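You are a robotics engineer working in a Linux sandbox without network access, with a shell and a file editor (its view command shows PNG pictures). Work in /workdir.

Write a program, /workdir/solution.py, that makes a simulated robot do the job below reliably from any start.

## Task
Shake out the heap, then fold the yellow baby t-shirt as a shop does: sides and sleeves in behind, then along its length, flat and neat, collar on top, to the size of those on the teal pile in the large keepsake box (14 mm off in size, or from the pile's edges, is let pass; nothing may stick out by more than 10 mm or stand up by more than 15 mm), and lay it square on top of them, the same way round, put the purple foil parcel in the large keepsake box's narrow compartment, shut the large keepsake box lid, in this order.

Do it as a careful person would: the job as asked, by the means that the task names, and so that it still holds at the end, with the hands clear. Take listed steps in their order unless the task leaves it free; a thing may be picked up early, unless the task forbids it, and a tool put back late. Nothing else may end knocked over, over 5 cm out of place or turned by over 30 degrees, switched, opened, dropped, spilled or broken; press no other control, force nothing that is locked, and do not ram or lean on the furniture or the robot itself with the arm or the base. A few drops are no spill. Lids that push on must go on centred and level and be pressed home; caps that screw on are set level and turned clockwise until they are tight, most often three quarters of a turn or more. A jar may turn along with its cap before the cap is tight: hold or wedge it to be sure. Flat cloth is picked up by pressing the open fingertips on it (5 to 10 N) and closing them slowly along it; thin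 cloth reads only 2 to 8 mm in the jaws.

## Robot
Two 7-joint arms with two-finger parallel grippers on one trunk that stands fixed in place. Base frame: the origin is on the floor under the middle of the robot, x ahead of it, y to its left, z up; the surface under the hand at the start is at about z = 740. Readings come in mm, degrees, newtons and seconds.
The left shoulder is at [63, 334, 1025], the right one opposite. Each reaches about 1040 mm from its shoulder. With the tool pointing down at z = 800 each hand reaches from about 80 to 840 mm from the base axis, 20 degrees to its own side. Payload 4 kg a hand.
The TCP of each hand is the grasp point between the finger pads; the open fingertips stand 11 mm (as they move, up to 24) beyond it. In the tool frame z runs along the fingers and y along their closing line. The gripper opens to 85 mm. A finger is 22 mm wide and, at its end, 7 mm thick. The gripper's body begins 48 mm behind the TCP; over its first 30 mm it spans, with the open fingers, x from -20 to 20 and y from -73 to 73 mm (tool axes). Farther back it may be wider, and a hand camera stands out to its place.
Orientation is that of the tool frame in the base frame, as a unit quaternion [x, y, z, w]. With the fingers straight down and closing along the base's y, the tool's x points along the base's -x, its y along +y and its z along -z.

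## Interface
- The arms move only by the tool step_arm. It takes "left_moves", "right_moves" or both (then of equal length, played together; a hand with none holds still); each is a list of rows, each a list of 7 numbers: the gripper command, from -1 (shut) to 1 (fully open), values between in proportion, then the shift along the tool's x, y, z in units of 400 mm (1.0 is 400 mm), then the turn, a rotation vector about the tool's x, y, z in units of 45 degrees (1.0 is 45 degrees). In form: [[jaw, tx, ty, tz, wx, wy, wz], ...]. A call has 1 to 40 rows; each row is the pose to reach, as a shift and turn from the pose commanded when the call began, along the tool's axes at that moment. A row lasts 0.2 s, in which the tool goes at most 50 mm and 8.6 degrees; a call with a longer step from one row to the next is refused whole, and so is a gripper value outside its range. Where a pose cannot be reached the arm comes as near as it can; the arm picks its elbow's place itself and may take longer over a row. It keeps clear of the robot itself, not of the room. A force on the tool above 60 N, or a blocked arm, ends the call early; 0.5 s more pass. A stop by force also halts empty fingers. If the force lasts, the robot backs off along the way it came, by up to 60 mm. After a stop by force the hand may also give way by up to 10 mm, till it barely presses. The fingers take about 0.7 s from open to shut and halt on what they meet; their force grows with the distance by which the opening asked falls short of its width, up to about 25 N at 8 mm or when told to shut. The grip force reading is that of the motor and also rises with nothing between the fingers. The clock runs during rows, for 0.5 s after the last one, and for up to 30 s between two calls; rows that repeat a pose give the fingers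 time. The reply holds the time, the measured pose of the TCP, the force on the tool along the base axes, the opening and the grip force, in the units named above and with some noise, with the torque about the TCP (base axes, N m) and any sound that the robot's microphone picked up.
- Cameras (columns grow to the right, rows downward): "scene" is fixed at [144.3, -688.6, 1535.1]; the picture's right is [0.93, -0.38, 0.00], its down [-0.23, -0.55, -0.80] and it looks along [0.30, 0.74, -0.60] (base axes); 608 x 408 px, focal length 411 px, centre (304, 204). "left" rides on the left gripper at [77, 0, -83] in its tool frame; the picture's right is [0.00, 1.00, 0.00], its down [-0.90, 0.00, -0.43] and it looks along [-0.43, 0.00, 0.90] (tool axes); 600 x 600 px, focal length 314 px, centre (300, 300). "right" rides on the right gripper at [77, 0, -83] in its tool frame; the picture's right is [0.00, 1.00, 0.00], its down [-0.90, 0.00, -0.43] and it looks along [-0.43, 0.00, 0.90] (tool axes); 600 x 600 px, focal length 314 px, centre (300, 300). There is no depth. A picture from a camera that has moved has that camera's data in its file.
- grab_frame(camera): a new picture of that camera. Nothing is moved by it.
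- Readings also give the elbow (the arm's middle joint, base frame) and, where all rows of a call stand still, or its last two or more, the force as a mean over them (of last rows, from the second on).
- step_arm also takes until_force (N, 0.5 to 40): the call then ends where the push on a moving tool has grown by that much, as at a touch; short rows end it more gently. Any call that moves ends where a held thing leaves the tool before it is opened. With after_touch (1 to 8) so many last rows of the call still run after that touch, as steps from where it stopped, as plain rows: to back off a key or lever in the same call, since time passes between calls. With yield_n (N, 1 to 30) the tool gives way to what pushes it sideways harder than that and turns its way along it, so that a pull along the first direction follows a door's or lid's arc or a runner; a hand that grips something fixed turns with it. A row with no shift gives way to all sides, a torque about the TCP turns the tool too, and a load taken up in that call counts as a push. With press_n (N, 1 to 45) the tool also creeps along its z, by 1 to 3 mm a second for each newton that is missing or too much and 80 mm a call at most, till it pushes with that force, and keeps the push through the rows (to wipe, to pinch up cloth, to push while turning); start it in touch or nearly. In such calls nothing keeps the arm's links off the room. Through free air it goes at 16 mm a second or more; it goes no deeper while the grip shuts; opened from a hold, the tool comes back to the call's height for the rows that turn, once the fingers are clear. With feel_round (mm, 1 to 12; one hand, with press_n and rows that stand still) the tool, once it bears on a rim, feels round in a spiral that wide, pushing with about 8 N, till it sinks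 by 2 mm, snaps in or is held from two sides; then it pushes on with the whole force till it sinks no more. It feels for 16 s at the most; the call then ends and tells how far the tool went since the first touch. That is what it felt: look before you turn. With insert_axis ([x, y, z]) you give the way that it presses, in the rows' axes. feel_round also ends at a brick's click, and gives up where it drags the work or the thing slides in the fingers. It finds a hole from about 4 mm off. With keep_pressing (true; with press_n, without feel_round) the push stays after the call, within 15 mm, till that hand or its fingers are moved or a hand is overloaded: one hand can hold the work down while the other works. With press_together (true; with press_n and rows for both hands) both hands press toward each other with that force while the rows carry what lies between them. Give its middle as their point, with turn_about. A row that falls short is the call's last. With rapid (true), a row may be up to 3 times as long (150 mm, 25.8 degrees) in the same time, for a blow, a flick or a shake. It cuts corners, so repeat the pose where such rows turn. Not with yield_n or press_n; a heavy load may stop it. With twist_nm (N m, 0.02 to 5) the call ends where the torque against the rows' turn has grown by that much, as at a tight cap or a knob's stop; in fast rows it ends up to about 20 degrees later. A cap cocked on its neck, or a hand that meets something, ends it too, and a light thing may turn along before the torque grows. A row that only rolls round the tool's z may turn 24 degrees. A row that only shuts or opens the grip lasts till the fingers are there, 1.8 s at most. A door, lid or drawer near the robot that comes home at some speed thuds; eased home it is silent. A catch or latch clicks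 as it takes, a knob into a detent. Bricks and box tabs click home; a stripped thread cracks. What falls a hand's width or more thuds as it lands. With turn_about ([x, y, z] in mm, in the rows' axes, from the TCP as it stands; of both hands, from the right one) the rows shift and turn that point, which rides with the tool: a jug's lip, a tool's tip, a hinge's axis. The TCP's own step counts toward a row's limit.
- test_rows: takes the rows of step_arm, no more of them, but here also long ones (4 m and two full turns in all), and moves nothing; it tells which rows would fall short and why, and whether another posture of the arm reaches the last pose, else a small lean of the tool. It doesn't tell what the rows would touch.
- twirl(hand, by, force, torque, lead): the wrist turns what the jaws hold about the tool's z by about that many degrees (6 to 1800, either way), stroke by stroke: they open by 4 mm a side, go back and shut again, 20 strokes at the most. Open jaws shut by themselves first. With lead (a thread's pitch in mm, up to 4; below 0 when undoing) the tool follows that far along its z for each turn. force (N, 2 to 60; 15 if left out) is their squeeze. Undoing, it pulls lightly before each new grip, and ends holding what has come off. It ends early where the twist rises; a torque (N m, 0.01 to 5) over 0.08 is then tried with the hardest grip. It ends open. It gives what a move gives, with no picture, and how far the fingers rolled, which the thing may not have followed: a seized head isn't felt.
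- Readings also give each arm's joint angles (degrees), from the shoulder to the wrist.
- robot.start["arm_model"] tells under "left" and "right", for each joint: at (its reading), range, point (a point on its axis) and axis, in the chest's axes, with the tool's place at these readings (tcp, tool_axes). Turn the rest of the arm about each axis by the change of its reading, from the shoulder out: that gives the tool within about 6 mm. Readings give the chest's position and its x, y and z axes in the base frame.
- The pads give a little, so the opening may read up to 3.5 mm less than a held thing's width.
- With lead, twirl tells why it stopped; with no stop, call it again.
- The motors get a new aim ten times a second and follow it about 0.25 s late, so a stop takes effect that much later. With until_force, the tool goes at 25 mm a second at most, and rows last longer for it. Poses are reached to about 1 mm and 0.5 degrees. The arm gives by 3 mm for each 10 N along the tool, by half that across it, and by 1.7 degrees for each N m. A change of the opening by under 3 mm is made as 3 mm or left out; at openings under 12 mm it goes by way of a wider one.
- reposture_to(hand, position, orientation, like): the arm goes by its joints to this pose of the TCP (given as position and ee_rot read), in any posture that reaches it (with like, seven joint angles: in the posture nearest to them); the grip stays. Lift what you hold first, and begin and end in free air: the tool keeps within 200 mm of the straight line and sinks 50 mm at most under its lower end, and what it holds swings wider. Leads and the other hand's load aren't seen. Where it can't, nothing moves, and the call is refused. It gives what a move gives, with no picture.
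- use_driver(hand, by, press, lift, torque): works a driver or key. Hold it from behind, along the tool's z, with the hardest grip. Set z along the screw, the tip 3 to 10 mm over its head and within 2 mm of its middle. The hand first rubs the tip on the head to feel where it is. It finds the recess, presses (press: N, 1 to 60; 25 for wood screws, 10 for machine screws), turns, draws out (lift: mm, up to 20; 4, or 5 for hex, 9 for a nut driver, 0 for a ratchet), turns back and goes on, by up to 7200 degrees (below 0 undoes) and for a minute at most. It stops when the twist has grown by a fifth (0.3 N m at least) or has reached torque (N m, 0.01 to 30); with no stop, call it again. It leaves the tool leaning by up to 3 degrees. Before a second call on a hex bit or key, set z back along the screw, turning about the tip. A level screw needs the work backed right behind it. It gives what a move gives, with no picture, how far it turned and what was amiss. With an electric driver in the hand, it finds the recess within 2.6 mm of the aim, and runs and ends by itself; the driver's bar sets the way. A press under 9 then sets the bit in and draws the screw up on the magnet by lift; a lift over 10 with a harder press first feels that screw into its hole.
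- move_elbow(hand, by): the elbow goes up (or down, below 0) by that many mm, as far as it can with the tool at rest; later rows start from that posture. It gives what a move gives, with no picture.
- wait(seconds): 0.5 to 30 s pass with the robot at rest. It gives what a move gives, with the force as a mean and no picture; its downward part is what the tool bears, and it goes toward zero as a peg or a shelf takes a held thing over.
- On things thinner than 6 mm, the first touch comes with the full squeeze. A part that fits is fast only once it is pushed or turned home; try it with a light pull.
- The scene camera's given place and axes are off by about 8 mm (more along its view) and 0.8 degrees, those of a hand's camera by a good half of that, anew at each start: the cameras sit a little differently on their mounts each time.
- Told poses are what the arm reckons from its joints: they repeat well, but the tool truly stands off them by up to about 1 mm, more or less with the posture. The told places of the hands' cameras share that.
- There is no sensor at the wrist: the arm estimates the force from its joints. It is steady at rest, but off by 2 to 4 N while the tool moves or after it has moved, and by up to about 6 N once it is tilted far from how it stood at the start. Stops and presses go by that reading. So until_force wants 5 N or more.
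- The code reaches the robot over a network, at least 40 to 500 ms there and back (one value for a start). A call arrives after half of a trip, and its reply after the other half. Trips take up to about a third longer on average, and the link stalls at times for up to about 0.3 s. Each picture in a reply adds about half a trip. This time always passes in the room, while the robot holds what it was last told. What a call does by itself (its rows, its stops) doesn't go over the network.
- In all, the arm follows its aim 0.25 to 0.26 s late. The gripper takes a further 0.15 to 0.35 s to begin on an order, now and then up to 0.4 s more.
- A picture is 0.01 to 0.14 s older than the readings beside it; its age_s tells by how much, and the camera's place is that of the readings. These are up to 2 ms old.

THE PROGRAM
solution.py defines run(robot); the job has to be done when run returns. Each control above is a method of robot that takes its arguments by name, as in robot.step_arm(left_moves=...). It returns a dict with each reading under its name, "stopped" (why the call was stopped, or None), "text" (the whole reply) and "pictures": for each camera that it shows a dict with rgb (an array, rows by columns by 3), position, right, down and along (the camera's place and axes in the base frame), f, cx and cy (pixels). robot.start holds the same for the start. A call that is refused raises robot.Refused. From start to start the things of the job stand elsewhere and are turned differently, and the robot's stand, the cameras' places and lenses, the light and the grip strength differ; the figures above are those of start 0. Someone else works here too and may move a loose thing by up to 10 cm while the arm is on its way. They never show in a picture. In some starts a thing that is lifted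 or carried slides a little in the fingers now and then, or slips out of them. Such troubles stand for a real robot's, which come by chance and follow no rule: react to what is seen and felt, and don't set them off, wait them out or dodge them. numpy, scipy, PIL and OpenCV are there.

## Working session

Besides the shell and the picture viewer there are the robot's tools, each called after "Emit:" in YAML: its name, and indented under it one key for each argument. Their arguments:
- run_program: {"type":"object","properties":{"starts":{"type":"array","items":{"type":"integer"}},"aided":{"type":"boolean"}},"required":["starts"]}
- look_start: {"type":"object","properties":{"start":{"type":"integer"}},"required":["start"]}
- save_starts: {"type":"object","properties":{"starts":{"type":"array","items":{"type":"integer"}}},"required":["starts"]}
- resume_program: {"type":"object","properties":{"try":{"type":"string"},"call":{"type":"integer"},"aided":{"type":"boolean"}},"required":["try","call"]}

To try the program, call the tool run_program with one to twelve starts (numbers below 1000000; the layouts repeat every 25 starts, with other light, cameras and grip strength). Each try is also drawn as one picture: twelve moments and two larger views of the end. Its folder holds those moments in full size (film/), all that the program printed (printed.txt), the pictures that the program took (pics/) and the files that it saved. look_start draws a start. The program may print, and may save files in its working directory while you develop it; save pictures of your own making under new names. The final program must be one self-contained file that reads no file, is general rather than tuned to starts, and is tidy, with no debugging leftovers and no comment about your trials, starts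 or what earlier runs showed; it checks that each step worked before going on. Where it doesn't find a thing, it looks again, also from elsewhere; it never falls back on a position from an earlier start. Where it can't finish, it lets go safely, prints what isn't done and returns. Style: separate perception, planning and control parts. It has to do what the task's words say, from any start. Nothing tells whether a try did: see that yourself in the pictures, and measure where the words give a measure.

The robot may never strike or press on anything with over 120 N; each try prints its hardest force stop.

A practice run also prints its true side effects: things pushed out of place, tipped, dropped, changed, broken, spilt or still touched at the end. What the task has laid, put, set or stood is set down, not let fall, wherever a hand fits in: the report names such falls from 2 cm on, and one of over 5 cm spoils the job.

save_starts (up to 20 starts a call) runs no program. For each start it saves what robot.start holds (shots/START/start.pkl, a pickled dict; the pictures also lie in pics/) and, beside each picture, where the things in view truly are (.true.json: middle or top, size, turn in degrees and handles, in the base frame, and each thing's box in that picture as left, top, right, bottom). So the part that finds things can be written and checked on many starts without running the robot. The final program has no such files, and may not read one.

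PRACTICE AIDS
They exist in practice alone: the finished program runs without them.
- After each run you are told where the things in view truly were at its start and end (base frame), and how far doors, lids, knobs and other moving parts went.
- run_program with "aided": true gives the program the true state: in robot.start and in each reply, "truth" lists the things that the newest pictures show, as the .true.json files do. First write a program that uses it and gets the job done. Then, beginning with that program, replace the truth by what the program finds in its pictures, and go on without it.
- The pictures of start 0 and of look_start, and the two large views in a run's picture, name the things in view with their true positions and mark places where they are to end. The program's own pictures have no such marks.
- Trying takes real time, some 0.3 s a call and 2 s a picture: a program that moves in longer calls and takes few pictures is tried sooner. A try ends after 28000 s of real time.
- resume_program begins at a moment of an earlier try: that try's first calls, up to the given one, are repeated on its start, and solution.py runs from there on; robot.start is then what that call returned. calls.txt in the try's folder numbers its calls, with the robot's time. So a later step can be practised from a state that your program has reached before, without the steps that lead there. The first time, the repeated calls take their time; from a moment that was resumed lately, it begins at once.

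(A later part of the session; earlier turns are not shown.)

```bash
cd /workdir && wc -l src/*.py dev/*.py && cat src/p0_head.py && cat src/p1_see.py
```

```text
    92 src/p0_head.py
   427 src/p1_see.py
   297 src/p2_plan.py
   145 src/p3_move.py
   518 dev/S.py
     7 dev/build.py
   115 dev/ctl.py
    13 dev/dry.py
    42 dev/exp005.py
    56 dev/exp006.py
   126 dev/exp007.py
    23 dev/exp010.py
    40 dev/fake.py
    30 dev/geo.py
    35 dev/kin.py
    12 dev/lastpics.py
    15 dev/looks.py
    17 dev/mont.py
     8 dev/show.py
     9 dev/summ.py
     8 dev/sv.py
    19 dev/t1.py
    20 dev/t10.py
    30 dev/t11.py
    15 dev/t12.py
     7 dev/t12e.py
    11 dev/t13.py
    13 dev/t14.py
    46 dev/t15.py
    20 dev/t16.py
    29 dev/t17.py
    18 dev/t2.py
    22 dev/t3.py
    16 dev/t4.py
    14 dev/t5.py
    10 dev/t6.py
     9 dev/t7.py
    18 dev/t8.py
    15 dev/t9.py
  2367 total
"""Shake out and fold the yellow t-shirt, lay it on the pile in the keepsake box, put the
parcel in the narrow compartment and shut the lid.

Units are mm and degrees, in the base frame.  The parts are: geometry, perception (pictures to
places), planning (places to collision-free hand paths), control (paths to robot calls), and
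the job, which strings them together and checks each step.
"""
from dataclasses import dataclass
from itertools import combinations, permutations, product

import cv2
import numpy as np
from scipy.ndimage import distance_transform_edt, map_coordinates
from scipy.optimize import least_squares, minimize
from scipy.spatial.transform import Rotation

HANDS = ('left', 'right')
SIDE = {'left': 1, 'right': -1}
OTHER = {'left': 'right', 'right': 'left'}
UP = np.array([0., 0., 1.])

NOMINAL_TABLE = 740.
BOX_HALF = np.array([120.5, 138.3])     # front to hinge, side to side
BOX_HEIGHT = 84.
BOX_WALL = 6.
SLOT_OFFSET = -101.                   # middle of the narrow compartment, across the box
SLOT_FLOOR = 42.
DIVIDER_OFFSET = -68.
DIVIDER_HEIGHT = 64.
LID_LENGTH = 242.
LID_THICKNESS = 20.
LID_OPEN = 102.
PILE_HEIGHT = 44.
PILE_SIZE = np.array([178., 163.])    # collar to fold, side to side
PARCEL_SIZE = np.array([90., 40., 36.])
SHIRT_LENGTH = 355.
SHIRT_WIDTH = 257.
SHIRT_SPAN = 400.


class Setback(Exception):
    """A step did not go as planned."""


# ======================================================================================
# Geometry
# ======================================================================================

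def wrap(angle, period=360.):
    return (angle + period / 2) % period - period / 2


def heading(angle):
    """Level unit vector(s) of a compass angle."""
    a = np.radians(angle)
    return np.stack([np.cos(a), np.sin(a), np.zeros_like(a)], -1)


def bearing(v):
    v = np.asarray(v, float)
    return np.degrees(np.arctan2(v[..., 1], v[..., 0]))


def length(v):
    return np.linalg.norm(v, axis=-1)


def unit(v):
    return v / np.maximum(length(v), 1e-9)[..., None]


@dataclass
class Frame:
    """A level frame: u runs along its yaw, v to the left of that."""
    origin: np.ndarray
    yaw: float

    @property
    def axes(self):
        return np.array([heading(self.yaw), heading(self.yaw + 90.), UP])

    def at(self, u, v, height=0.):
        return self.origin + np.stack(np.broadcast_arrays(u, v, height), -1) @ self.axes

    def local(self, points):
        return (np.asarray(points) - self.origin) @ self.axes.T


def lid_point(box, out, across, angle=LID_OPEN, above=0.):
    """A point of the lid, `out` from the hinge and `above` its underside."""
    c, s = np.cos(np.radians(angle)), np.sin(np.radians(angle))
    return box.at(BOX_HALF[0] - out * c + above * s, across, BOX_HEIGHT + out * s + above * c)


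# ======================================================================================
# Perception
# ======================================================================================

class Picture:
    """A picture with its camera; `mount` corrects the camera's told place and axes."""

    def __init__(self, raw, mount=np.zeros(6)):
        self.raw = raw
        axes = np.array([raw['right'], raw['down'], raw['along']], float).T
        self.place = np.asarray(raw['position'], float) + axes @ mount[:3]
        self.axes = axes @ Rotation.from_rotvec(mount[3:], degrees=True).as_matrix()
        self.focal = raw['f']
        self.centre = np.array([raw['cx'], raw['cy']]) - .5

    @property
    def rgb(self):
        return np.asarray(self.raw['rgb'], np.float32)[..., :3]

    def project(self, points):
        p = (np.asarray(points, float) - self.place) @ self.axes
        return self.centre + self.focal * p[..., :2] / np.maximum(p[..., 2:], 1e-3)

    def rays(self, pixels):
        p = (np.asarray(pixels, float) - self.centre) / self.focal
        return unit(np.concatenate([p, np.ones_like(p[..., :1])], -1) @ self.axes.T)

    def on_plane(self, pixels, height):
        rays = self.rays(pixels)
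        return self.place + rays * (height - self.place[2]) / rays[..., 2:]

    def sample(self, image, points):
        """The values of an image at a table of points; 0 outside the picture."""
        pixels = self.project(points).astype(np.float32)
        return cv2.remap(image.astype(np.float32), pixels[..., 0], pixels[..., 1], cv2.INTER_LINEAR)

    def colour(self, name):
        """Mask of one of the scene's colours, from ratios that hold in light and shade."""
        r, g, b = np.log(cv2.GaussianBlur(self.rgb, (0, 0), .8) + 4.).transpose(2, 0, 1)
        red, warm, lit = r - g, g - b, np.maximum(r, g) > np.log(36.)
        if name == 'purple':
            return (red > .3) & (warm < -.45) & (b > np.log(24.))
        return lit & {'yellow': (red > -.1) & (warm > .42) & (warm - red > .3),
                      'glare': (g > np.log(232.)) & (warm > .2) & (abs(red) < .1),
                      'print': (red > .55) & (warm > .15),
                      'teal': (red < -.34) & (warm > -.15) & (warm < .3),
                      'table': (red > -.36) & (red < -.06) & (warm > .05) & (warm < .42),
                      'sheet': (abs(red) < .12) & (abs(warm) < .2) & (g > np.log(95.)),
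                      'wood': (red + warm > .26) & (red > .02) & (warm > .05)}[name]

    def unobstructed(self):
        """The part of a hand camera's picture that its open fingers leave free."""
        mask = np.zeros(self.rgb.shape[:2], bool)
        mask[2:int(self.centre[1] + .14 * self.focal), 2:-2] = True
        return mask


class Chart:
    """A level, square-meshed map: columns run along the frame's u, rows along its v."""

    def __init__(self, frame, half_u, half_v, step):
        self.frame, self.step, self.corner = frame, step, -np.array([half_u, half_v], float)
        self.u, self.v = np.meshgrid(np.arange(-half_u, half_u, step), np.arange(-half_v, half_v, step))
        self.points = frame.at(self.u, self.v)

    def mask(self, picture, mask):
        return picture.sample(mask, self.points) > .5

    def place(self, cells):
        uv = self.corner + self.step * np.asarray(cells, float)
        return self.frame.at(uv[..., 0], uv[..., 1])


def disc(radius):
    size = 2 * max(1, int(round(radius))) + 1
    return cv2.getStructuringElement(cv2.MORPH_ELLIPSE, (size, size))


def morph(mask, operation, radius):
    return cv2.morphologyEx(mask.astype(np.uint8), operation, disc(radius)) > 0


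def outline(mask):
    """The outer contour of a mask's largest patch, or None."""
    found, _ = cv2.findContours(mask.astype(np.uint8), cv2.RETR_EXTERNAL, cv2.CHAIN_APPROX_NONE)
    return max(found, key=cv2.contourArea)[:, 0] if found else None


def largest_patch(mask):
    """The largest patch of a mask, with its holes filled."""
    patch, contour = np.zeros(mask.shape, np.uint8), outline(mask)
    if contour is not None:
        cv2.fillPoly(patch, [contour], 1)
    return patch > 0


def table_matches(pictures, table):
    """Spots of the table's grain seen in two pictures: rows of (i, j, pixel i, pixel j, weight)."""
    middle = np.mean([p.place for p in pictures], 0)
    chart = Chart(Frame(np.r_[middle[0] + 60., middle[1], table], 0.), 400, 640, 2.)
    half, search = 18, 10
    grains, bare = [], []
    for p in pictures:
        grey = p.sample(np.log(p.rgb.mean(2) + 8.), chart.points)
        grain = cv2.GaussianBlur(grey, (0, 0), 1.3) - cv2.GaussianBlur(grey, (0, 0), 5.)
        grain /= np.sqrt(cv2.GaussianBlur(grain ** 2, (0, 0), 6.) + 1e-4)
        grains.append(np.pad(grain, half + search))
        mask = morph(chart.mask(p, (p.colour('table') | p.colour('sheet')) & p.unobstructed()), cv2.MORPH_CLOSE, 2)
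        bare.append(cv2.erode(mask.astype(np.uint8), np.ones((49, 49)), borderValue=0) > 0)
    rows = []
    for i, j in combinations(range(len(pictures)), 2):
        for r, c in np.argwhere((bare[i] & bare[j])[::14, ::14]) * 14:
            window = np.s_[r:r + 2 * (half + search) + 1, c:c + 2 * (half + search) + 1]
            tile = grains[i][window][search:-search, search:-search]
            score = cv2.matchTemplate(grains[j][window], tile, cv2.TM_CCOEFF_NORMED)
            _, peak, _, (x, y) = cv2.minMaxLoc(score)
            if peak < .35 or not (0 < x < 2 * search and 0 < y < 2 * search):
                continue
            n = score[y - 1:y + 2, x - 1:x + 2]
            twist = (n[2, 2] + n[0, 0] - n[0, 2] - n[2, 0]) / 4
            bend = -np.array([[n[1, 2] + n[1, 0] - 2 * peak, twist], [twist, n[2, 1] + n[0, 1] - 2 * peak]])
            sharpness = np.linalg.eigvalsh(bend)[0]
            if sharpness > .01:
                shift = [x - search, y - search] + np.linalg.solve(bend, [n[1, 2] - n[1, 0], n[2, 1] - n[0, 1]]) / 2
                rows.append([i, j, *pictures[i].project(chart.place([c, r])),
                             *pictures[j].project(chart.place([c, r] + shift)), np.sqrt(sharpness / (1.05 - peak))])
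    return np.array(rows).reshape(-1, 7)


def calibrate_mount(raws, table):
    """How a hand camera truly sits: the correction that makes its views of the table agree."""
    matches = table_matches([Picture(raw) for raw in raws], table)
    spread = np.array([4., 4., 6., .45, .45, .45])

    def disagreement(x):
        spots = np.zeros((2, len(matches), 3))
        for k, raw in enumerate(raws):
            picture = Picture(raw, x * spread)
            for end in (0, 1):
                seen = matches[:, end] == k
                spots[end, seen] = picture.on_plane(matches[seen, 2 + 2 * end:4 + 2 * end], table)
        return np.r_[(2. * (spots[0] - spots[1])[:, :2] * matches[:, 6:]).ravel(), .6 * x]

    return least_squares(disagreement, np.zeros(6), loss='soft_l1', f_scale=.7).x * spread


def find_table(pictures, table):
    """The table top's extent: near and far x, right and left y."""
    chart = Chart(Frame(np.array([650., 0., table]), 0.), 550, 1200, 3.)
    green = sum(chart.mask(p, p.colour('table') & p.unobstructed()) for p in pictures) > 0
    green = morph(green, cv2.MORPH_OPEN, 4)
    xs, ys = np.flatnonzero(green.sum(0) > 60), np.flatnonzero(green.sum(1) > 40)
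    if not len(xs) or not len(ys):
        return None
    (near, right, _), (far, left, _) = chart.place([[xs[0], ys[0]], [xs[-1], ys[-1]]])
    return near, far, right, left


def box_edges(box):
    """Points just inside and just outside the rim's three free edges and the lid's two sides."""
    t = np.linspace(-.9, .9, 25)
    rim = [(-BOX_HALF[0] + 0 * t, BOX_HALF[1] * t, 1., 0.)]
    rim += [(BOX_HALF[0] * t, s * BOX_HALF[1] + 0 * t, 0., -s) for s in (1., -1.)]
    return [np.concatenate([box.at(u + du * d, v + dv * d, BOX_HEIGHT) for u, v, du, dv in rim] +
                           [lid_point(box, 70. + 60. * t, s * (BOX_HALF[1] - d)) for s in (1., -1.)])
            for d in (2.5, -2.5)]


def locate_box(pictures, table):
    """The open box, roughly: around the teal pile, turned so that rim and lid fall on wood."""
    chart = Chart(Frame(np.array([600., 0., table + PILE_HEIGHT]), 0.), 400, 900, 3.)
    patches = [largest_patch(morph(chart.mask(p, p.colour('teal') & p.unobstructed()), cv2.MORPH_OPEN, 2))
               for p in pictures]
    best = int(np.argmax([patch.sum() for patch in patches]))
    if patches[best].sum() * chart.step ** 2 < .4 * PILE_SIZE.prod():
        return None
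    pile, picture = chart.points[patches[best]].mean(0), pictures[best]
    wood = cv2.GaussianBlur(picture.colour('wood') - .5, (0, 0), 2.) * picture.unobstructed()
    t = np.linspace(-1., 1., 15)

    def match(box):
        def ring(grow, height):
            a, b = BOX_HALF + grow
            return np.concatenate([box.at(a * t, b, height), box.at(a * t, -b, height), box.at(-a, b * t, height)])
        lid = lid_point(box, np.array([[20.], [70.], [120.]]), 120. * t).reshape(-1, 3)
        beyond = np.concatenate([ring(18., BOX_HEIGHT), ring(18., 0.)]).reshape(2, -1, 3)
        return (picture.sample(wood, np.array([ring(-6., BOX_HEIGHT), lid])).sum()
                - picture.sample(wood, beyond).min(0).sum())

    guesses = [Frame(Frame(pile, yaw).at(du, dv, -PILE_HEIGHT), yaw)
               for yaw, du, dv in product(range(-60, 61, 4), range(-24, 25, 12), range(-56, -7, 12))]
    return max(guesses, key=match)


def refine_box(picture, box):
    """The box, finely, from a picture taken over it; None where its edges aren't there."""
    r, _, b = picture.rgb.transpose(2, 0, 1)
    warmth = np.clip((r - b) / (.35 * cv2.GaussianBlur(r, (0, 0), 6.) + 8.), 0., 1.)

    def moved(d):
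        return Frame(box.at(d[0], d[1]), box.yaw + d[2] / 2.)

    def contrast(d, image):
        inside, outside = picture.sample(image, np.array(box_edges(moved(d))))
        return -np.mean(inside - outside)

    soft = cv2.GaussianBlur(warmth, (0, 0), 2.5)
    shift = min(product(range(-20, 21, 5), range(-20, 21, 5), range(-12, 13, 4)), key=lambda d: contrast(d, soft))
    for image, reach in ((soft, 3.), (cv2.GaussianBlur(warmth, (0, 0), .8), 1.5)):
        fit = minimize(contrast, shift, (image,), 'Nelder-Mead',
                       options=dict(initial_simplex=shift + reach * np.eye(4, 3), xatol=.1, fatol=1e-3))
        shift = fit.x
    return moved(shift) if fit.fun < -.3 else None


def extent(local):
    """Low and high bounds in u and v of a patch's points, stray ones left out."""
    return np.percentile(local[:, :2], [.3, 99.7], axis=0)


def find_pile(picture, box):
    """The middle of the pile's top, turned as the box."""
    chart = Chart(Frame(box.at(0., 0., PILE_HEIGHT - 6.), box.yaw), *BOX_HALF, 1.)
    patch = largest_patch(morph(chart.mask(picture, picture.colour('teal')), cv2.MORPH_OPEN, 3))
    if patch.sum() < .6 * PILE_SIZE.prod():
        return None
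    return Frame(box.at(*extent(box.local(chart.points[patch])).mean(0), PILE_HEIGHT), box.yaw)


def find_parcel(picture, floor, allowed):
    """The parcel's foot (u along its length), by fitting its silhouette; `allowed` tests places."""
    count, labels, stats, middles = cv2.connectedComponentsWithStats(
        morph(picture.colour('purple'), cv2.MORPH_CLOSE, 2).astype(np.uint8))
    corners = np.array(list(product((-.5, .5), (-.5, .5), (0., 1.)))) * PARCEL_SIZE
    directions = heading(np.arange(0., 360., 10.))[:, :2].T
    fits = []
    for i in range(1, count):
        middle = picture.on_plane(middles[i], floor + PARCEL_SIZE[2] / 2)
        scale = ((middle - picture.place) @ picture.axes[:, 2]) / picture.focal
        if scale < 0 or not allowed(middle) or not 1500 < stats[i, cv2.CC_STAT_AREA] * scale ** 2 < 9000:
            continue
        seen = (outline(labels == i) @ directions).max(0)

        def gap(p):
            model = picture.project(Frame(np.r_[p[:2], floor], p[2]).at(*corners.T))
            return ((model @ directions).max(0) - seen) * scale + p[3]

        fit = min((least_squares(gap, [*middle[:2], yaw, 0.], loss='soft_l1') for yaw in (0., 60., 120.)),
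                  key=lambda f: f.cost)
        fits.append((np.sqrt(np.mean(fit.fun ** 2)) + abs(fit.x[3]) / 3., Frame(np.r_[fit.x[:2], floor], fit.x[2])))
    error, parcel = min(fits, key=lambda f: f[0], default=(np.inf, None))
    return parcel if error < 5. else None


def shirt_mask(picture):
    """The yellow shirt, with the print and the washed-out patches that adjoin it."""
    yellow = morph(picture.colour('yellow'), cv2.MORPH_OPEN, 1)
    either = yellow | picture.colour('print') | picture.colour('glare')
    either |= picture.colour('wood') & morph(picture.colour('print'), cv2.MORPH_DILATE, 4)
    _, labels = cv2.connectedComponents(either.astype(np.uint8))
    return np.isin(labels, np.unique(labels[yellow])) & either


def inside_box(box, points, margin=0.):
    return np.all(abs(box.local(points)[..., :2]) < BOX_HALF + margin, -1)


def box_silhouette(picture, box):
    """The part of a picture that the box and its open lid take up."""
    mask = np.zeros(picture.rgb.shape[:2], np.uint8)
    t = np.linspace(0., 1., 7)
    u, v, h = np.meshgrid(BOX_HALF[0] * (2 * t - 1), BOX_HALF[1] * (2 * t - 1), [0., BOX_HEIGHT])
    for points in (box.at(u, v, h).reshape(-1, 3), lid_point(box, LID_LENGTH * t[:, None], v[:, 0, 0]).reshape(-1, 3)):
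        points = points[unit(points - picture.place) @ picture.axes[:, 2] > .2]
        if len(points) > 2:
            cv2.fillConvexPoly(mask, cv2.convexHull(picture.project(points).astype(np.int32)), 1)
    return morph(mask, cv2.MORPH_DILATE, 2)


def locate_shirt(pictures, table, bounds, box):
    """Roughly where the shirt lies on the table."""
    near, far, right, left = bounds
    chart = Chart(Frame(np.array([(near + far) / 2, (right + left) / 2, table + 20.]), 0.),
                  (far - near) / 2, (left - right) / 2, 3.)
    patches = [largest_patch(morph(chart.mask(p, shirt_mask(p) & ~box_silhouette(p, box)), cv2.MORPH_OPEN, 4))
               for p in pictures]
    patch = max(patches, key=np.sum)
    return chart.points[patch].mean(0) - 20. * UP if patch.sum() * chart.step ** 2 > 9000 else None


class Footprint:
    """The shirt's outline on the table: what all the pictures agree to be cloth."""

    def __init__(self, pictures, middle, bounds, box):
        self.chart = chart = Chart(Frame(middle, 0.), 360, 360, 1.)
        agreed, seen = np.ones(chart.u.shape, bool), np.zeros(chart.u.shape, bool)
        printed = np.zeros(chart.u.shape, bool)
        for p in pictures:
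            free = p.unobstructed() & ~box_silhouette(p, box)
            view = chart.mask(p, free)
            agreed &= chart.mask(p, shirt_mask(p)) | ~view
            seen |= view
            printed |= chart.mask(p, p.colour('print') & free)
        x, y = chart.points[..., 0], chart.points[..., 1]
        on_table = (x > bounds[0] - 25) & (y > bounds[2] - 10) & (y < bounds[3] + 10)
        self.mask = largest_patch(morph(morph(agreed & seen & on_table, cv2.MORPH_CLOSE, 2), cv2.MORPH_OPEN, 2))
        self.area = self.mask.sum()
        if self.area < 6000:
            raise Setback('the shirt is not where it was')
        self.cut_off = (morph(self.mask, cv2.MORPH_DILATE, 4) & ~seen).sum() > 60
        self.print_area = (printed & self.mask).sum()
        self.middle = chart.points[self.mask].mean(0)
        self.rim = resample(chart.place(outline(self.mask)))
        self.depths = distance_transform_edt(self.mask) - distance_transform_edt(~self.mask)

    def depth(self, points):
        """How far inside the outline the points lie; below 0 outside."""
        cells = (self.chart.frame.local(points)[..., :2] - self.chart.corner) / self.chart.step
        return map_coordinates(self.depths, [cells[..., 1], cells[..., 0]], order=1, mode='nearest')

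    def covers(self, points):
        return self.depth(points) > 0


def resample(loop):
    """A closed line, smoothed, as points 1 mm apart, running counter-clockwise."""
    loop = np.mean([np.roll(loop, k, 0) for k in range(-2, 3)], 0)
    if np.cross(loop, np.roll(loop, -1, 0))[:, 2].sum() < 0:
        loop = loop[::-1]
    closed = np.vstack([loop, loop[:1]])
    run = np.r_[0., np.cumsum(length(np.diff(closed, axis=0)))]
    return np.stack([np.interp(np.arange(0., run[-1]), run, c) for c in closed.T], 1)


def sharp_corners(rim, arm, least):
    """Indices of the convex corners that turn by at least so many degrees within `arm` mm."""
    turn = wrap(bearing(np.roll(rim, -arm, 0) - rim) - bearing(rim - np.roll(rim, arm, 0)))
    peak = turn >= np.max([np.roll(turn, k) for k in range(-arm, arm + 1)], 0)
    return np.flatnonzero(peak & (turn > least))


def heap_cuffs(footprint):
    """The two likeliest cuffs of a crumpled shirt, the right-hand one first.

    A cuff in plain view is a short, straight edge between two sharp corners, far out from the
    middle; the other one is taken to be the point of the outline farthest from it.
    """
    rim = footprint.rim
    reach = length(rim - footprint.middle)
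    cuffs = [(reach[i] + reach[j], i if reach[i] > reach[j] else j, (rim[i] + rim[j]) / 2)
             for i, j in permutations(sharp_corners(rim, 10, 50.), 2)
             if 40 < length(rim[i] - rim[j]) < 85 and (j - i) % len(rim) < 1.25 * length(rim[i] - rim[j])]
    _, corner, middle = max(cuffs, key=lambda c: c[0], default=(0., reach.argmax(), rim[reach.argmax()]))
    return sorted([rim[corner], rim[length(rim - middle).argmax()]], key=lambda p: p[1])


def hanging_tips(pictures, grip):
    """The low ends of a shirt that hangs from `grip`: dips in what all pictures allow to be cloth."""
    step = 3.
    chart = Chart(Frame(grip, 0.), 150, 150, step)
    heights = np.arange(-450., -230., step)
    points = chart.points[:, :, None] + heights[:, None] * UP
    cloth = np.ones(points.shape[:3], bool)
    for p in pictures:
        mask = morph(shirt_mask(p), cv2.MORPH_DILATE, 2)
        cloth &= p.sample(mask, points.reshape(len(points), -1, 3)).reshape(cloth.shape) > .5
    lowest = np.where(cloth.any(2), heights[cloth.argmax(2)], 0.).astype(np.float32)
    lowest = cv2.GaussianBlur(np.minimum(lowest, lowest.min() + 90.), (0, 0), 1.)
    dips = (lowest <= cv2.erode(lowest, disc(8))) & (lowest < min(lowest.min() + 50., -240.))
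    tips = []
    for r, c in np.argwhere(dips):
        near = (length(chart.points - chart.points[r, c]) < 35.) & (lowest < lowest[r, c] + 12.)
        tips.append(chart.points[near].mean(0) + lowest[r, c] * UP)
    return tips


def find_hem(footprint):
    """The hem as (frame at its middle with u into the shirt, width), or None."""
    rim, best = footprint.rim, (.5, None)
    u, v = np.meshgrid(np.linspace(20., 140., 9), np.linspace(-.42, .42, 11))
    for i, j in permutations(sharp_corners(rim, 16, 32.), 2):
        width = length(rim[j] - rim[i])
        if not 190 < width < 290 or (j - i) % len(rim) > 1.3 * width:
            continue
        hem = Frame((rim[i] + rim[j]) / 2, bearing(rim[j] - rim[i]) + 90.)
        edge = hem.local(np.roll(rim, -i, 0)[:(j - i) % len(rim)])[:, 0]
        beside = max(footprint.covers(hem.at(u[0], s * (width / 2 + 45.))).mean() for s in (1, -1))
        score = (footprint.covers(hem.at(u, v * width)).mean() - beside
                 - abs(width - SHIRT_WIDTH) / 300. - abs(edge).max() / 65.)
        if score > best[0]:
            best = (score, (hem, width))
    return best[1]


class FlatShirt:
    """A spread shirt, in a frame between the collar's tips with u toward the hem."""
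    TOP = np.array([[12., 0.], [10., 16.], [5., 32.], [1., 45.], [11., 62.], [21., 80.], [31., 98.]])
    FLANK = np.c_[np.linspace(175., 315., 6), np.full(6, SHIRT_WIDTH / 2)]

    def __init__(self, footprint, hem):
        self.footprint = footprint
        half = np.vstack([self.TOP, self.FLANK])
        model = np.vstack([half, half * [1, -1]])
        depth = hem.local(footprint.rim)[:, 0].max()
        guess = Frame(hem.at(depth, 0.), wrap(hem.yaw + 180.))

        def moved(d):
            return Frame(guess.at(d[0], d[1]), guess.yaw + d[2] / 4.)

        def gaps(d):
            return footprint.depth(moved(d).at(*model.T))

        fit = least_squares(gaps, np.zeros(3), loss='soft_l1', f_scale=3.,
                            jac=lambda d: np.stack([(gaps(d + e) - gaps(d - e)) / 2 for e in np.eye(3)], 1))
        self.frame = moved(fit.x)
        self.misfit = np.sort(abs(fit.fun))[-3]
        self.length = depth


def extreme(footprint, frame, du, dv, u_range=(-np.inf, np.inf)):
    """The outline's farthest point in a direction, as (u, v) in the frame."""
    rim = frame.local(footprint.rim)[:, :2]
    rim = rim[(rim[:, 0] > u_range[0]) & (rim[:, 0] < u_range[1])]
    reach = rim @ unit(np.array([du, dv], float))
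    return rim[reach > reach.max() - 1.5].mean(0)
```

```bash
cd /workdir && cat src/p2_plan.py
```

```text
# ======================================================================================
# Planning
#
# A hand's pose is [x, y, z, roll, lean_x, lean_y]: the tip of the shut fingers, the compass
# angle of the camera's side (the jaws close across it), and the lean of the fingers from
# straight down, as a level vector in degrees.
# ======================================================================================

TIP = 24.                                   # from the TCP to the tip of the shut fingers
CAMERA = np.array([77., 0., -83. - TIP])    # from that tip, in the tool's axes
WIDE_OPEN = 85.


def pose(point, roll, lean=0., toward=None):
    return np.r_[point, roll, lean * heading(roll if toward is None else toward)[:2]]


def shifted(hand_pose, by):
    return hand_pose + np.r_[by, 0., 0., 0.]


def tool_axes(poses):
    """The tool's x, y and z as the columns of a matrix, for each pose."""
    flat = np.reshape(poses, (-1, 6))
    tilt = Rotation.from_rotvec(np.c_[flat[:, 5], -flat[:, 4], np.zeros(len(flat))], degrees=True)
    x = heading(flat[:, 3])
    upright = np.stack([x, np.cross(x, UP), np.broadcast_to(-UP, x.shape)], -1)
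    return (tilt.as_matrix() @ upright).reshape(np.shape(poses)[:-1] + (3, 3))


def finger_reach(opening):
    """How far the fingertips stand beyond the TCP."""
    return TIP - 13. * (opening / WIDE_OPEN) ** 2.6


def row_count(a, b, pace=45., turn=7.8):
    """How many rows it takes from one pose to another."""
    lean = length(b[4:] - a[4:])
    return int(np.ceil(max(1., (length(b[:3] - a[:3]) + .42 * lean) / pace, np.hypot(b[3] - a[3], lean) / turn)))


class Arm:
    """One arm with its elbow up: where its links lie and how near its limits are."""

    def __init__(self, start, hand):
        model = start['arm_model'][hand]
        joints = np.array(model['point'], float)
        self.hand = hand
        self.shoulder = np.array(start['chest position']) + joints[1] @ np.array(start['chest axes'])
        self.upper, self.fore = length(joints[3] - joints[1]), length(joints[5] - joints[3])
        self.hand_length = length(np.array(model['tcp']) - joints[5]) + TIP

    def links(self, poses, axes):
        wrist = poses[..., :3] - self.hand_length * axes[..., 2]
        span = length(wrist - self.shoulder)[..., None]
        along = (wrist - self.shoulder) / span
        out = np.minimum((self.upper ** 2 - self.fore ** 2 + span ** 2) / (2 * span), self.upper)
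        rise = np.sqrt(np.maximum(self.upper ** 2 - out ** 2, 0.))
        return self.shoulder + out * along + rise * unit(UP - along * along[..., 2:]), wrist

    def margin(self, elbow, wrist, axes):
        """The distance from the nearest limit of reach or joint, in mm or their like."""
        span = length(wrist - self.shoulder)
        forearm = unit(wrist - elbow)
        bend = np.degrees(np.arccos(np.clip(np.sum(forearm * axes[..., 2], -1), -1., 1.)))
        hinge = np.cross(forearm, axes[..., 2])
        twist = np.degrees(np.arctan2(np.sum(hinge * axes[..., 0], -1), -np.sum(hinge * axes[..., 1], -1)))
        return np.min([self.upper + self.fore - 8. - span, span - 260., 3. * (117. - bend),
                       2. * (172. - abs(twist)) + 4. * np.maximum(25. - bend, 0.) ** 2], 0)

    def spheres(self, poses, axes, elbow, wrist, opening):
        """Centres and radii of spheres that hold fingers (the first four), hand and arm."""
        w = opening / 2
        paired = [(0., w + 2., -13., 9.), (0., w + 6., -33., 11.), (0., w + 15., -56., 16.),
                  (0., .6 * w + 24., -88., 22.), (52., 24., -205., 24.)]
        hand = np.array([(x, s * y, z, r) for x, y, z, r in paired for s in (1, -1)] +
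                        [(*CAMERA, 26.), (0., 0., -125., 42.)] + [(0., 0., z, 46.) for z in (-175., -228., -280.)])
        arm = [wrist + f * (elbow - wrist) for f in (0., .2, .4, .7, 1.)] + [(elbow + self.shoulder) / 2]
        centres = poses[..., None, :3] + hand[:, :3] @ np.swapaxes(axes, -1, -2)
        return np.concatenate([centres, np.stack(arm, -2)], -2), np.r_[hand[:, 3], np.full(len(arm), 47.)]

    def facing(self, hand_pose):
        """The compass angle from the shoulder to the wrist."""
        return bearing(self.links(hand_pose, tool_axes(hand_pose))[1] - self.shoulder)

    def unwound(self, hand_pose):
        """The same pose, with its roll counted from the middle of the last joint's range."""
        facing = self.facing(hand_pose)
        return np.r_[hand_pose[:3], facing + wrap(hand_pose[3] - facing), hand_pose[4:]]

    def elbow_up_joints(self, hand_pose):
        """Roughly the joint angles of a pose that leans along the arm."""
        axes = tool_axes(hand_pose)
        elbow, wrist = self.links(hand_pose, axes)
        tilts = np.degrees(np.arccos([unit(elbow - self.shoulder)[2], unit(wrist - elbow)[2], axes[2, 2]]))
        sign, facing = -SIDE[self.hand], self.facing(hand_pose)
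        return [sign * facing, tilts[0], 0., tilts[1] - tilts[0], 0., tilts[2] - tilts[1],
                sign * wrap(hand_pose[3] - facing)]


class Room:
    """What the arms must keep clear of: the table and some blocks."""

    def __init__(self, table, box=None, parcel=None, hollow=False, lid=True):
        self.table, self.blocks = table, []
        if box is not None and hollow:
            a, b, t = *BOX_HALF, BOX_WALL / 2
            for s in (1, -1):
                self.add(box, (s * (a - t), 0.), (t, b), BOX_HEIGHT)
                self.add(box, (0., s * (b - t)), (a, t), BOX_HEIGHT)
            self.add(box, (0., DIVIDER_OFFSET), (a, 2.), DIVIDER_HEIGHT)
        elif box is not None:
            self.add(box, (0., 0.), BOX_HALF, BOX_HEIGHT + (0. if lid else LID_THICKNESS))
        if box is not None and lid:
            middle = lid_point(box, LID_LENGTH / 2 + 4., 0., above=30.)
            axes = unit(np.array([lid_point(box, 1., 0.), lid_point(box, 0., 1.), lid_point(box, 0., 0., above=1.)])
                        - lid_point(box, 0., 0.))
            self.blocks.append((middle, axes, np.array([LID_LENGTH / 2 + 6., BOX_HALF[1], 30.])))
        if parcel is not None:
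            self.add(parcel, (0., 0.), PARCEL_SIZE[:2] / 2, PARCEL_SIZE[2])

    def add(self, frame, middle, half, height):
        self.blocks.append((frame.at(*middle, height / 2), frame.axes, np.r_[half, height / 2]))

    def distance(self, points):
        nearest = np.full(points.shape[:-1], 500.)
        for middle, axes, half in self.blocks:
            out = abs((points - middle) @ axes.T) - half
            nearest = np.minimum(nearest, length(np.maximum(out, 0.)) + np.minimum(out.max(-1), 0.))
        return nearest

    def clearance(self, centres, radii):
        over_table = (centres[..., 4:, 2] - radii[4:]).min(-1) - self.table + 10.
        return np.minimum((self.distance(centres) - radii).min(-1), over_table)


class Planner:
    """Chooses hand poses and paths that are within reach and clear of the room and each other."""
    WANTED = 22.

    def __init__(self, start, room):
        self.arms = {hand: Arm(start, hand) for hand in HANDS}
        self.room = room

    def body(self, hand, poses, opening):
        """An arm's leeway from its limits and from the room, and its spheres."""
        arm, axes = self.arms[hand], tool_axes(poses)
        elbow, wrist = arm.links(poses, axes)
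        centres, radii = arm.spheres(poses, axes, elbow, wrist, opening)
        return arm.margin(elbow, wrist, axes), self.room.clearance(centres, radii), (centres, radii)

    @staticmethod
    def gap(one, other):
        (a, ra), (b, rb) = one, other
        squares = (a * a).sum(-1)[..., :, None] + (b * b).sum(-1)[..., None, :] - 2 * a @ np.swapaxes(b, -1, -2)
        return (np.sqrt(np.maximum(squares, 0.)) - ra[:, None] - rb).min((-1, -2))

    def trouble(self, leeway):
        return (np.maximum(self.WANTED - leeway, 0.) / 7.) ** 2

    def choose(self, options, opening):
        """The cheapest option for each hand.

        options: hand -> (poses, costs), where each option is a run of poses that must all be
        feasible.  Returns hand -> run, and the cost.
        """
        best = {}
        for hand, (runs, costs) in options.items():
            reach, clear, (centres, radii) = self.body(hand, runs, opening)
            costs = costs + (self.trouble(reach) + self.trouble(clear)).max(1)
            keep = np.argsort(costs)[:45]
            best[hand] = runs[keep], costs[keep], centres[keep], radii
        if len(best) == 1:
            (hand, (runs, costs, _, _)), = best.items()
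            return {hand: runs[0]}, costs[0]
        (left, left_costs, a, ra), (right, right_costs, b, rb) = best['left'], best['right']
        total = left_costs[:, None] + right_costs + self.trouble(self.gap((a[:, None], ra), (b[None], rb))).max(-1)
        i, j = np.unravel_index(total.argmin(), total.shape)
        return {'left': left[i], 'right': right[j]}, total[i, j]

    def grip_options(self, hand, points, rolls, play=30., lean_most=50.):
        """Poses over the points, near one of the rolls, leaning only about the jaws' closing line."""
        runs, costs = [], []
        for (rank, roll), off, lean in product(enumerate(rolls), np.arange(-play, play + 1., 10.),
                                               np.arange(-lean_most, lean_most + 1., 5.)):
            first = self.arms[hand].unwound(pose(points[0], roll + off, lean))
            runs.append([np.r_[p, first[3:]] for p in points])
            costs.append(.3 * rank + (off / 18.) ** 2 + (lean / 22.) ** 2)
        return np.array(runs), np.array(costs)

    def viewpoint(self, hand, target, distance, sight=-UP, roll=None):
        """A pose whose camera sees the target from that far off, as nearly along `sight` as may be."""
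        grid = np.array(list(product(np.arange(-90., 91., 15.), *[np.arange(-40., 41., 8.)] * 2)))
        poses = np.c_[np.zeros((len(grid), 3)), grid]
        poses[:, 3] += bearing(target - self.arms[hand].shoulder) if roll is None else roll
        axes = tool_axes(poses)
        rays = axes @ np.array([-np.sin(np.radians(8.)), 0., np.cos(np.radians(8.))])
        poses[:, :3] = target - distance * rays - axes @ CAMERA
        off = np.degrees(np.arccos(np.clip(rays @ unit(sight), -1., 1.)))
        costs = (off / 8.) ** 2 + (grid[:, 0] / (70. if roll is None else 20.)) ** 2
        return self.arms[hand].unwound(self.choose({hand: (poses[:, None], costs)}, WIDE_OPEN)[0][hand][0])

    def ease(self, ways, slack, openings, lowest=-np.inf):
        """Bend both hands' ways, each entry by about its slack at the most, till they run free.

        ways, slack: arrays (hand, waypoint, 6).  Returns the new ways and by how much they still
        fall short of being free.
        """
        steps = [max(row_count(way[k], way[k + 1], 40., 10.) for way in ways) for k in range(ways.shape[1] - 1)]
        marks = np.concatenate([k + np.arange(n) / n for k, n in enumerate(steps)] + [[len(steps)]])
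        blend = np.maximum(1. - abs(marks[:, None] - np.arange(ways.shape[1])), 0.)
        free = slack > 0

        def bent(x):
            trial = np.repeat(ways[None], len(x), 0)
            trial[:, free] += x * slack[free]
            return trial

        def leeways(x):
            poses = blend @ bent(x)
            bodies = [self.body(hand, poses[:, i], openings[hand]) for i, hand in enumerate(HANDS)]
            return np.stack([*bodies[0][:2], *bodies[1][:2], self.gap(bodies[0][2], bodies[1][2]),
                             poses[..., 2].min(1) - lowest + self.WANTED], -1)

        def residuals(x):
            short = np.maximum(self.WANTED - leeways(x), 0.).reshape(len(x), -1)
            return np.c_[x, short / 6.]

        def slopes(x):
            values = residuals(x + np.vstack([np.zeros(len(x)), .02 * np.eye(len(x))]))
            return (values[1:] - values[0]).T / .02

        x = np.zeros(free.sum())
        leeway = leeways(x[None])[0]
        ends = np.minimum(leeway[0], leeway[-1])
        if len(x) and np.any(leeway < self.WANTED - 5.):
            x = least_squares(lambda x: residuals(x[None])[0], x, slopes, bounds=(-2.5, 2.5), max_nfev=14, ftol=.02).x
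            leeway = leeways(x[None])[0]
        return bent(x[None])[0], (np.minimum(ends - 1., 10.) - leeway).max()

    def route(self, now, goals, openings):
        """Free ways for empty hands from where they are to their goals."""
        a = np.array([now[hand] for hand in HANDS])
        b = np.array([goals.get(hand, now[hand]) for hand in HANDS])
        moves = np.array([[hand in goals] for hand in HANDS])
        lowest = min(self.room.table + 50., a[:, 2].min(), b[:, 2].min())
        best = self.ease(np.stack([a, b], 1), np.zeros((2, 2, 6)), openings, lowest)
        for lift, back in ((50., 0.), (170., 60.), (330., 0.), (200., 200.), (330., 200.)):
            if best[1] <= 0.:
                break
            vias = np.stack([a + f * (b - a) for f in (.1, .5, .9)], 1)
            vias[..., 2] = np.maximum(vias[..., 2], self.room.table + 60. + lift)
            vias[..., 0] = np.minimum(vias[..., 0], np.maximum(vias[..., 0] - back, 300.))
            vias = np.where(moves[..., None], vias, a[:, None])
            slack = np.zeros((2, 5, 6))
            slack[:, 1:4] = moves[..., None] * np.array([70., 70., 70., 25., 18., 18.])
            trial = self.ease(np.concatenate([a[:, None], vias, b[:, None]], 1), slack, openings, lowest)
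            best = min(best, trial, key=lambda t: t[1])
        return best


def plan_lane(planner, near, box, parcel):
    """The place to fold at: a frame on the table's near edge, between box and parcel."""
    room = Room(planner.room.table, box, parcel)
    shirt = [(u, s * v) for s in (1, -1) for u, v in ((50., 110.), (130., 205.), (200., 180.), (300., 190.), (400., 135.))]
    start = box.at(0., BOX_HALF[1])[1]

    def cost(lane):
        spare = room.distance(lane.at(*np.transpose(shirt), 20.))
        hem = {hand: planner.grip_options(hand, [lane.at(385., SIDE[hand] * 62.)], [lane.yaw + 90., lane.yaw - 90.], 20.)
               for hand in HANDS}
        return np.sum((np.maximum(55. - spare, 0.) / 16.) ** 2) + (lane.yaw / 8.) ** 2 + .5 * planner.choose(hem, 40.)[1]

    return min((Frame(np.array([near, start + y, room.table]), yaw)
                for y, yaw in product(np.arange(190., 331., 20.), (-8., 0., 8.))), key=cost)


def flip_arc(start, end, drop):
    """The way of a pinched edge that is turned over from one pose to another."""
    span = length((end - start)[:2])
    return [shifted(start + f * (end - start), (rise * span + f * f * drop) * UP)
            for f, rise in ((.08, .2), (.3, .39), (.55, .43), (.85, .23), (1., 0.))]


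def lid_straddle(box, across, angle, lean):
    """Tip and opening of jaws that lie loosely round the lid's free edge at that angle."""
    fingers = heading(box.yaw) * np.sin(np.radians(lean)) - UP * np.cos(np.radians(lean))
    closing = heading(box.yaw) * np.cos(np.radians(lean)) + UP * np.sin(np.radians(lean))
    corners = np.array([lid_point(box, LID_LENGTH, across, angle, above) for above in (0., LID_THICKNESS)])
    inward = unit(lid_point(box, 0., across, angle) - corners[0])
    ahead = (corners @ fingers).max() + 15.
    held = np.vstack([corners, corners + np.outer(ahead - corners @ fingers, inward) / (inward @ fingers)]) @ closing
    opening = min(np.ptp(held) + 12., WIDE_OPEN)
    middle = corners[0] + closing * ((held.max() + held.min()) / 2 - corners[0] @ closing)
    return middle + fingers * (ahead - corners[0] @ fingers + TIP - finger_reach(opening)), opening
```

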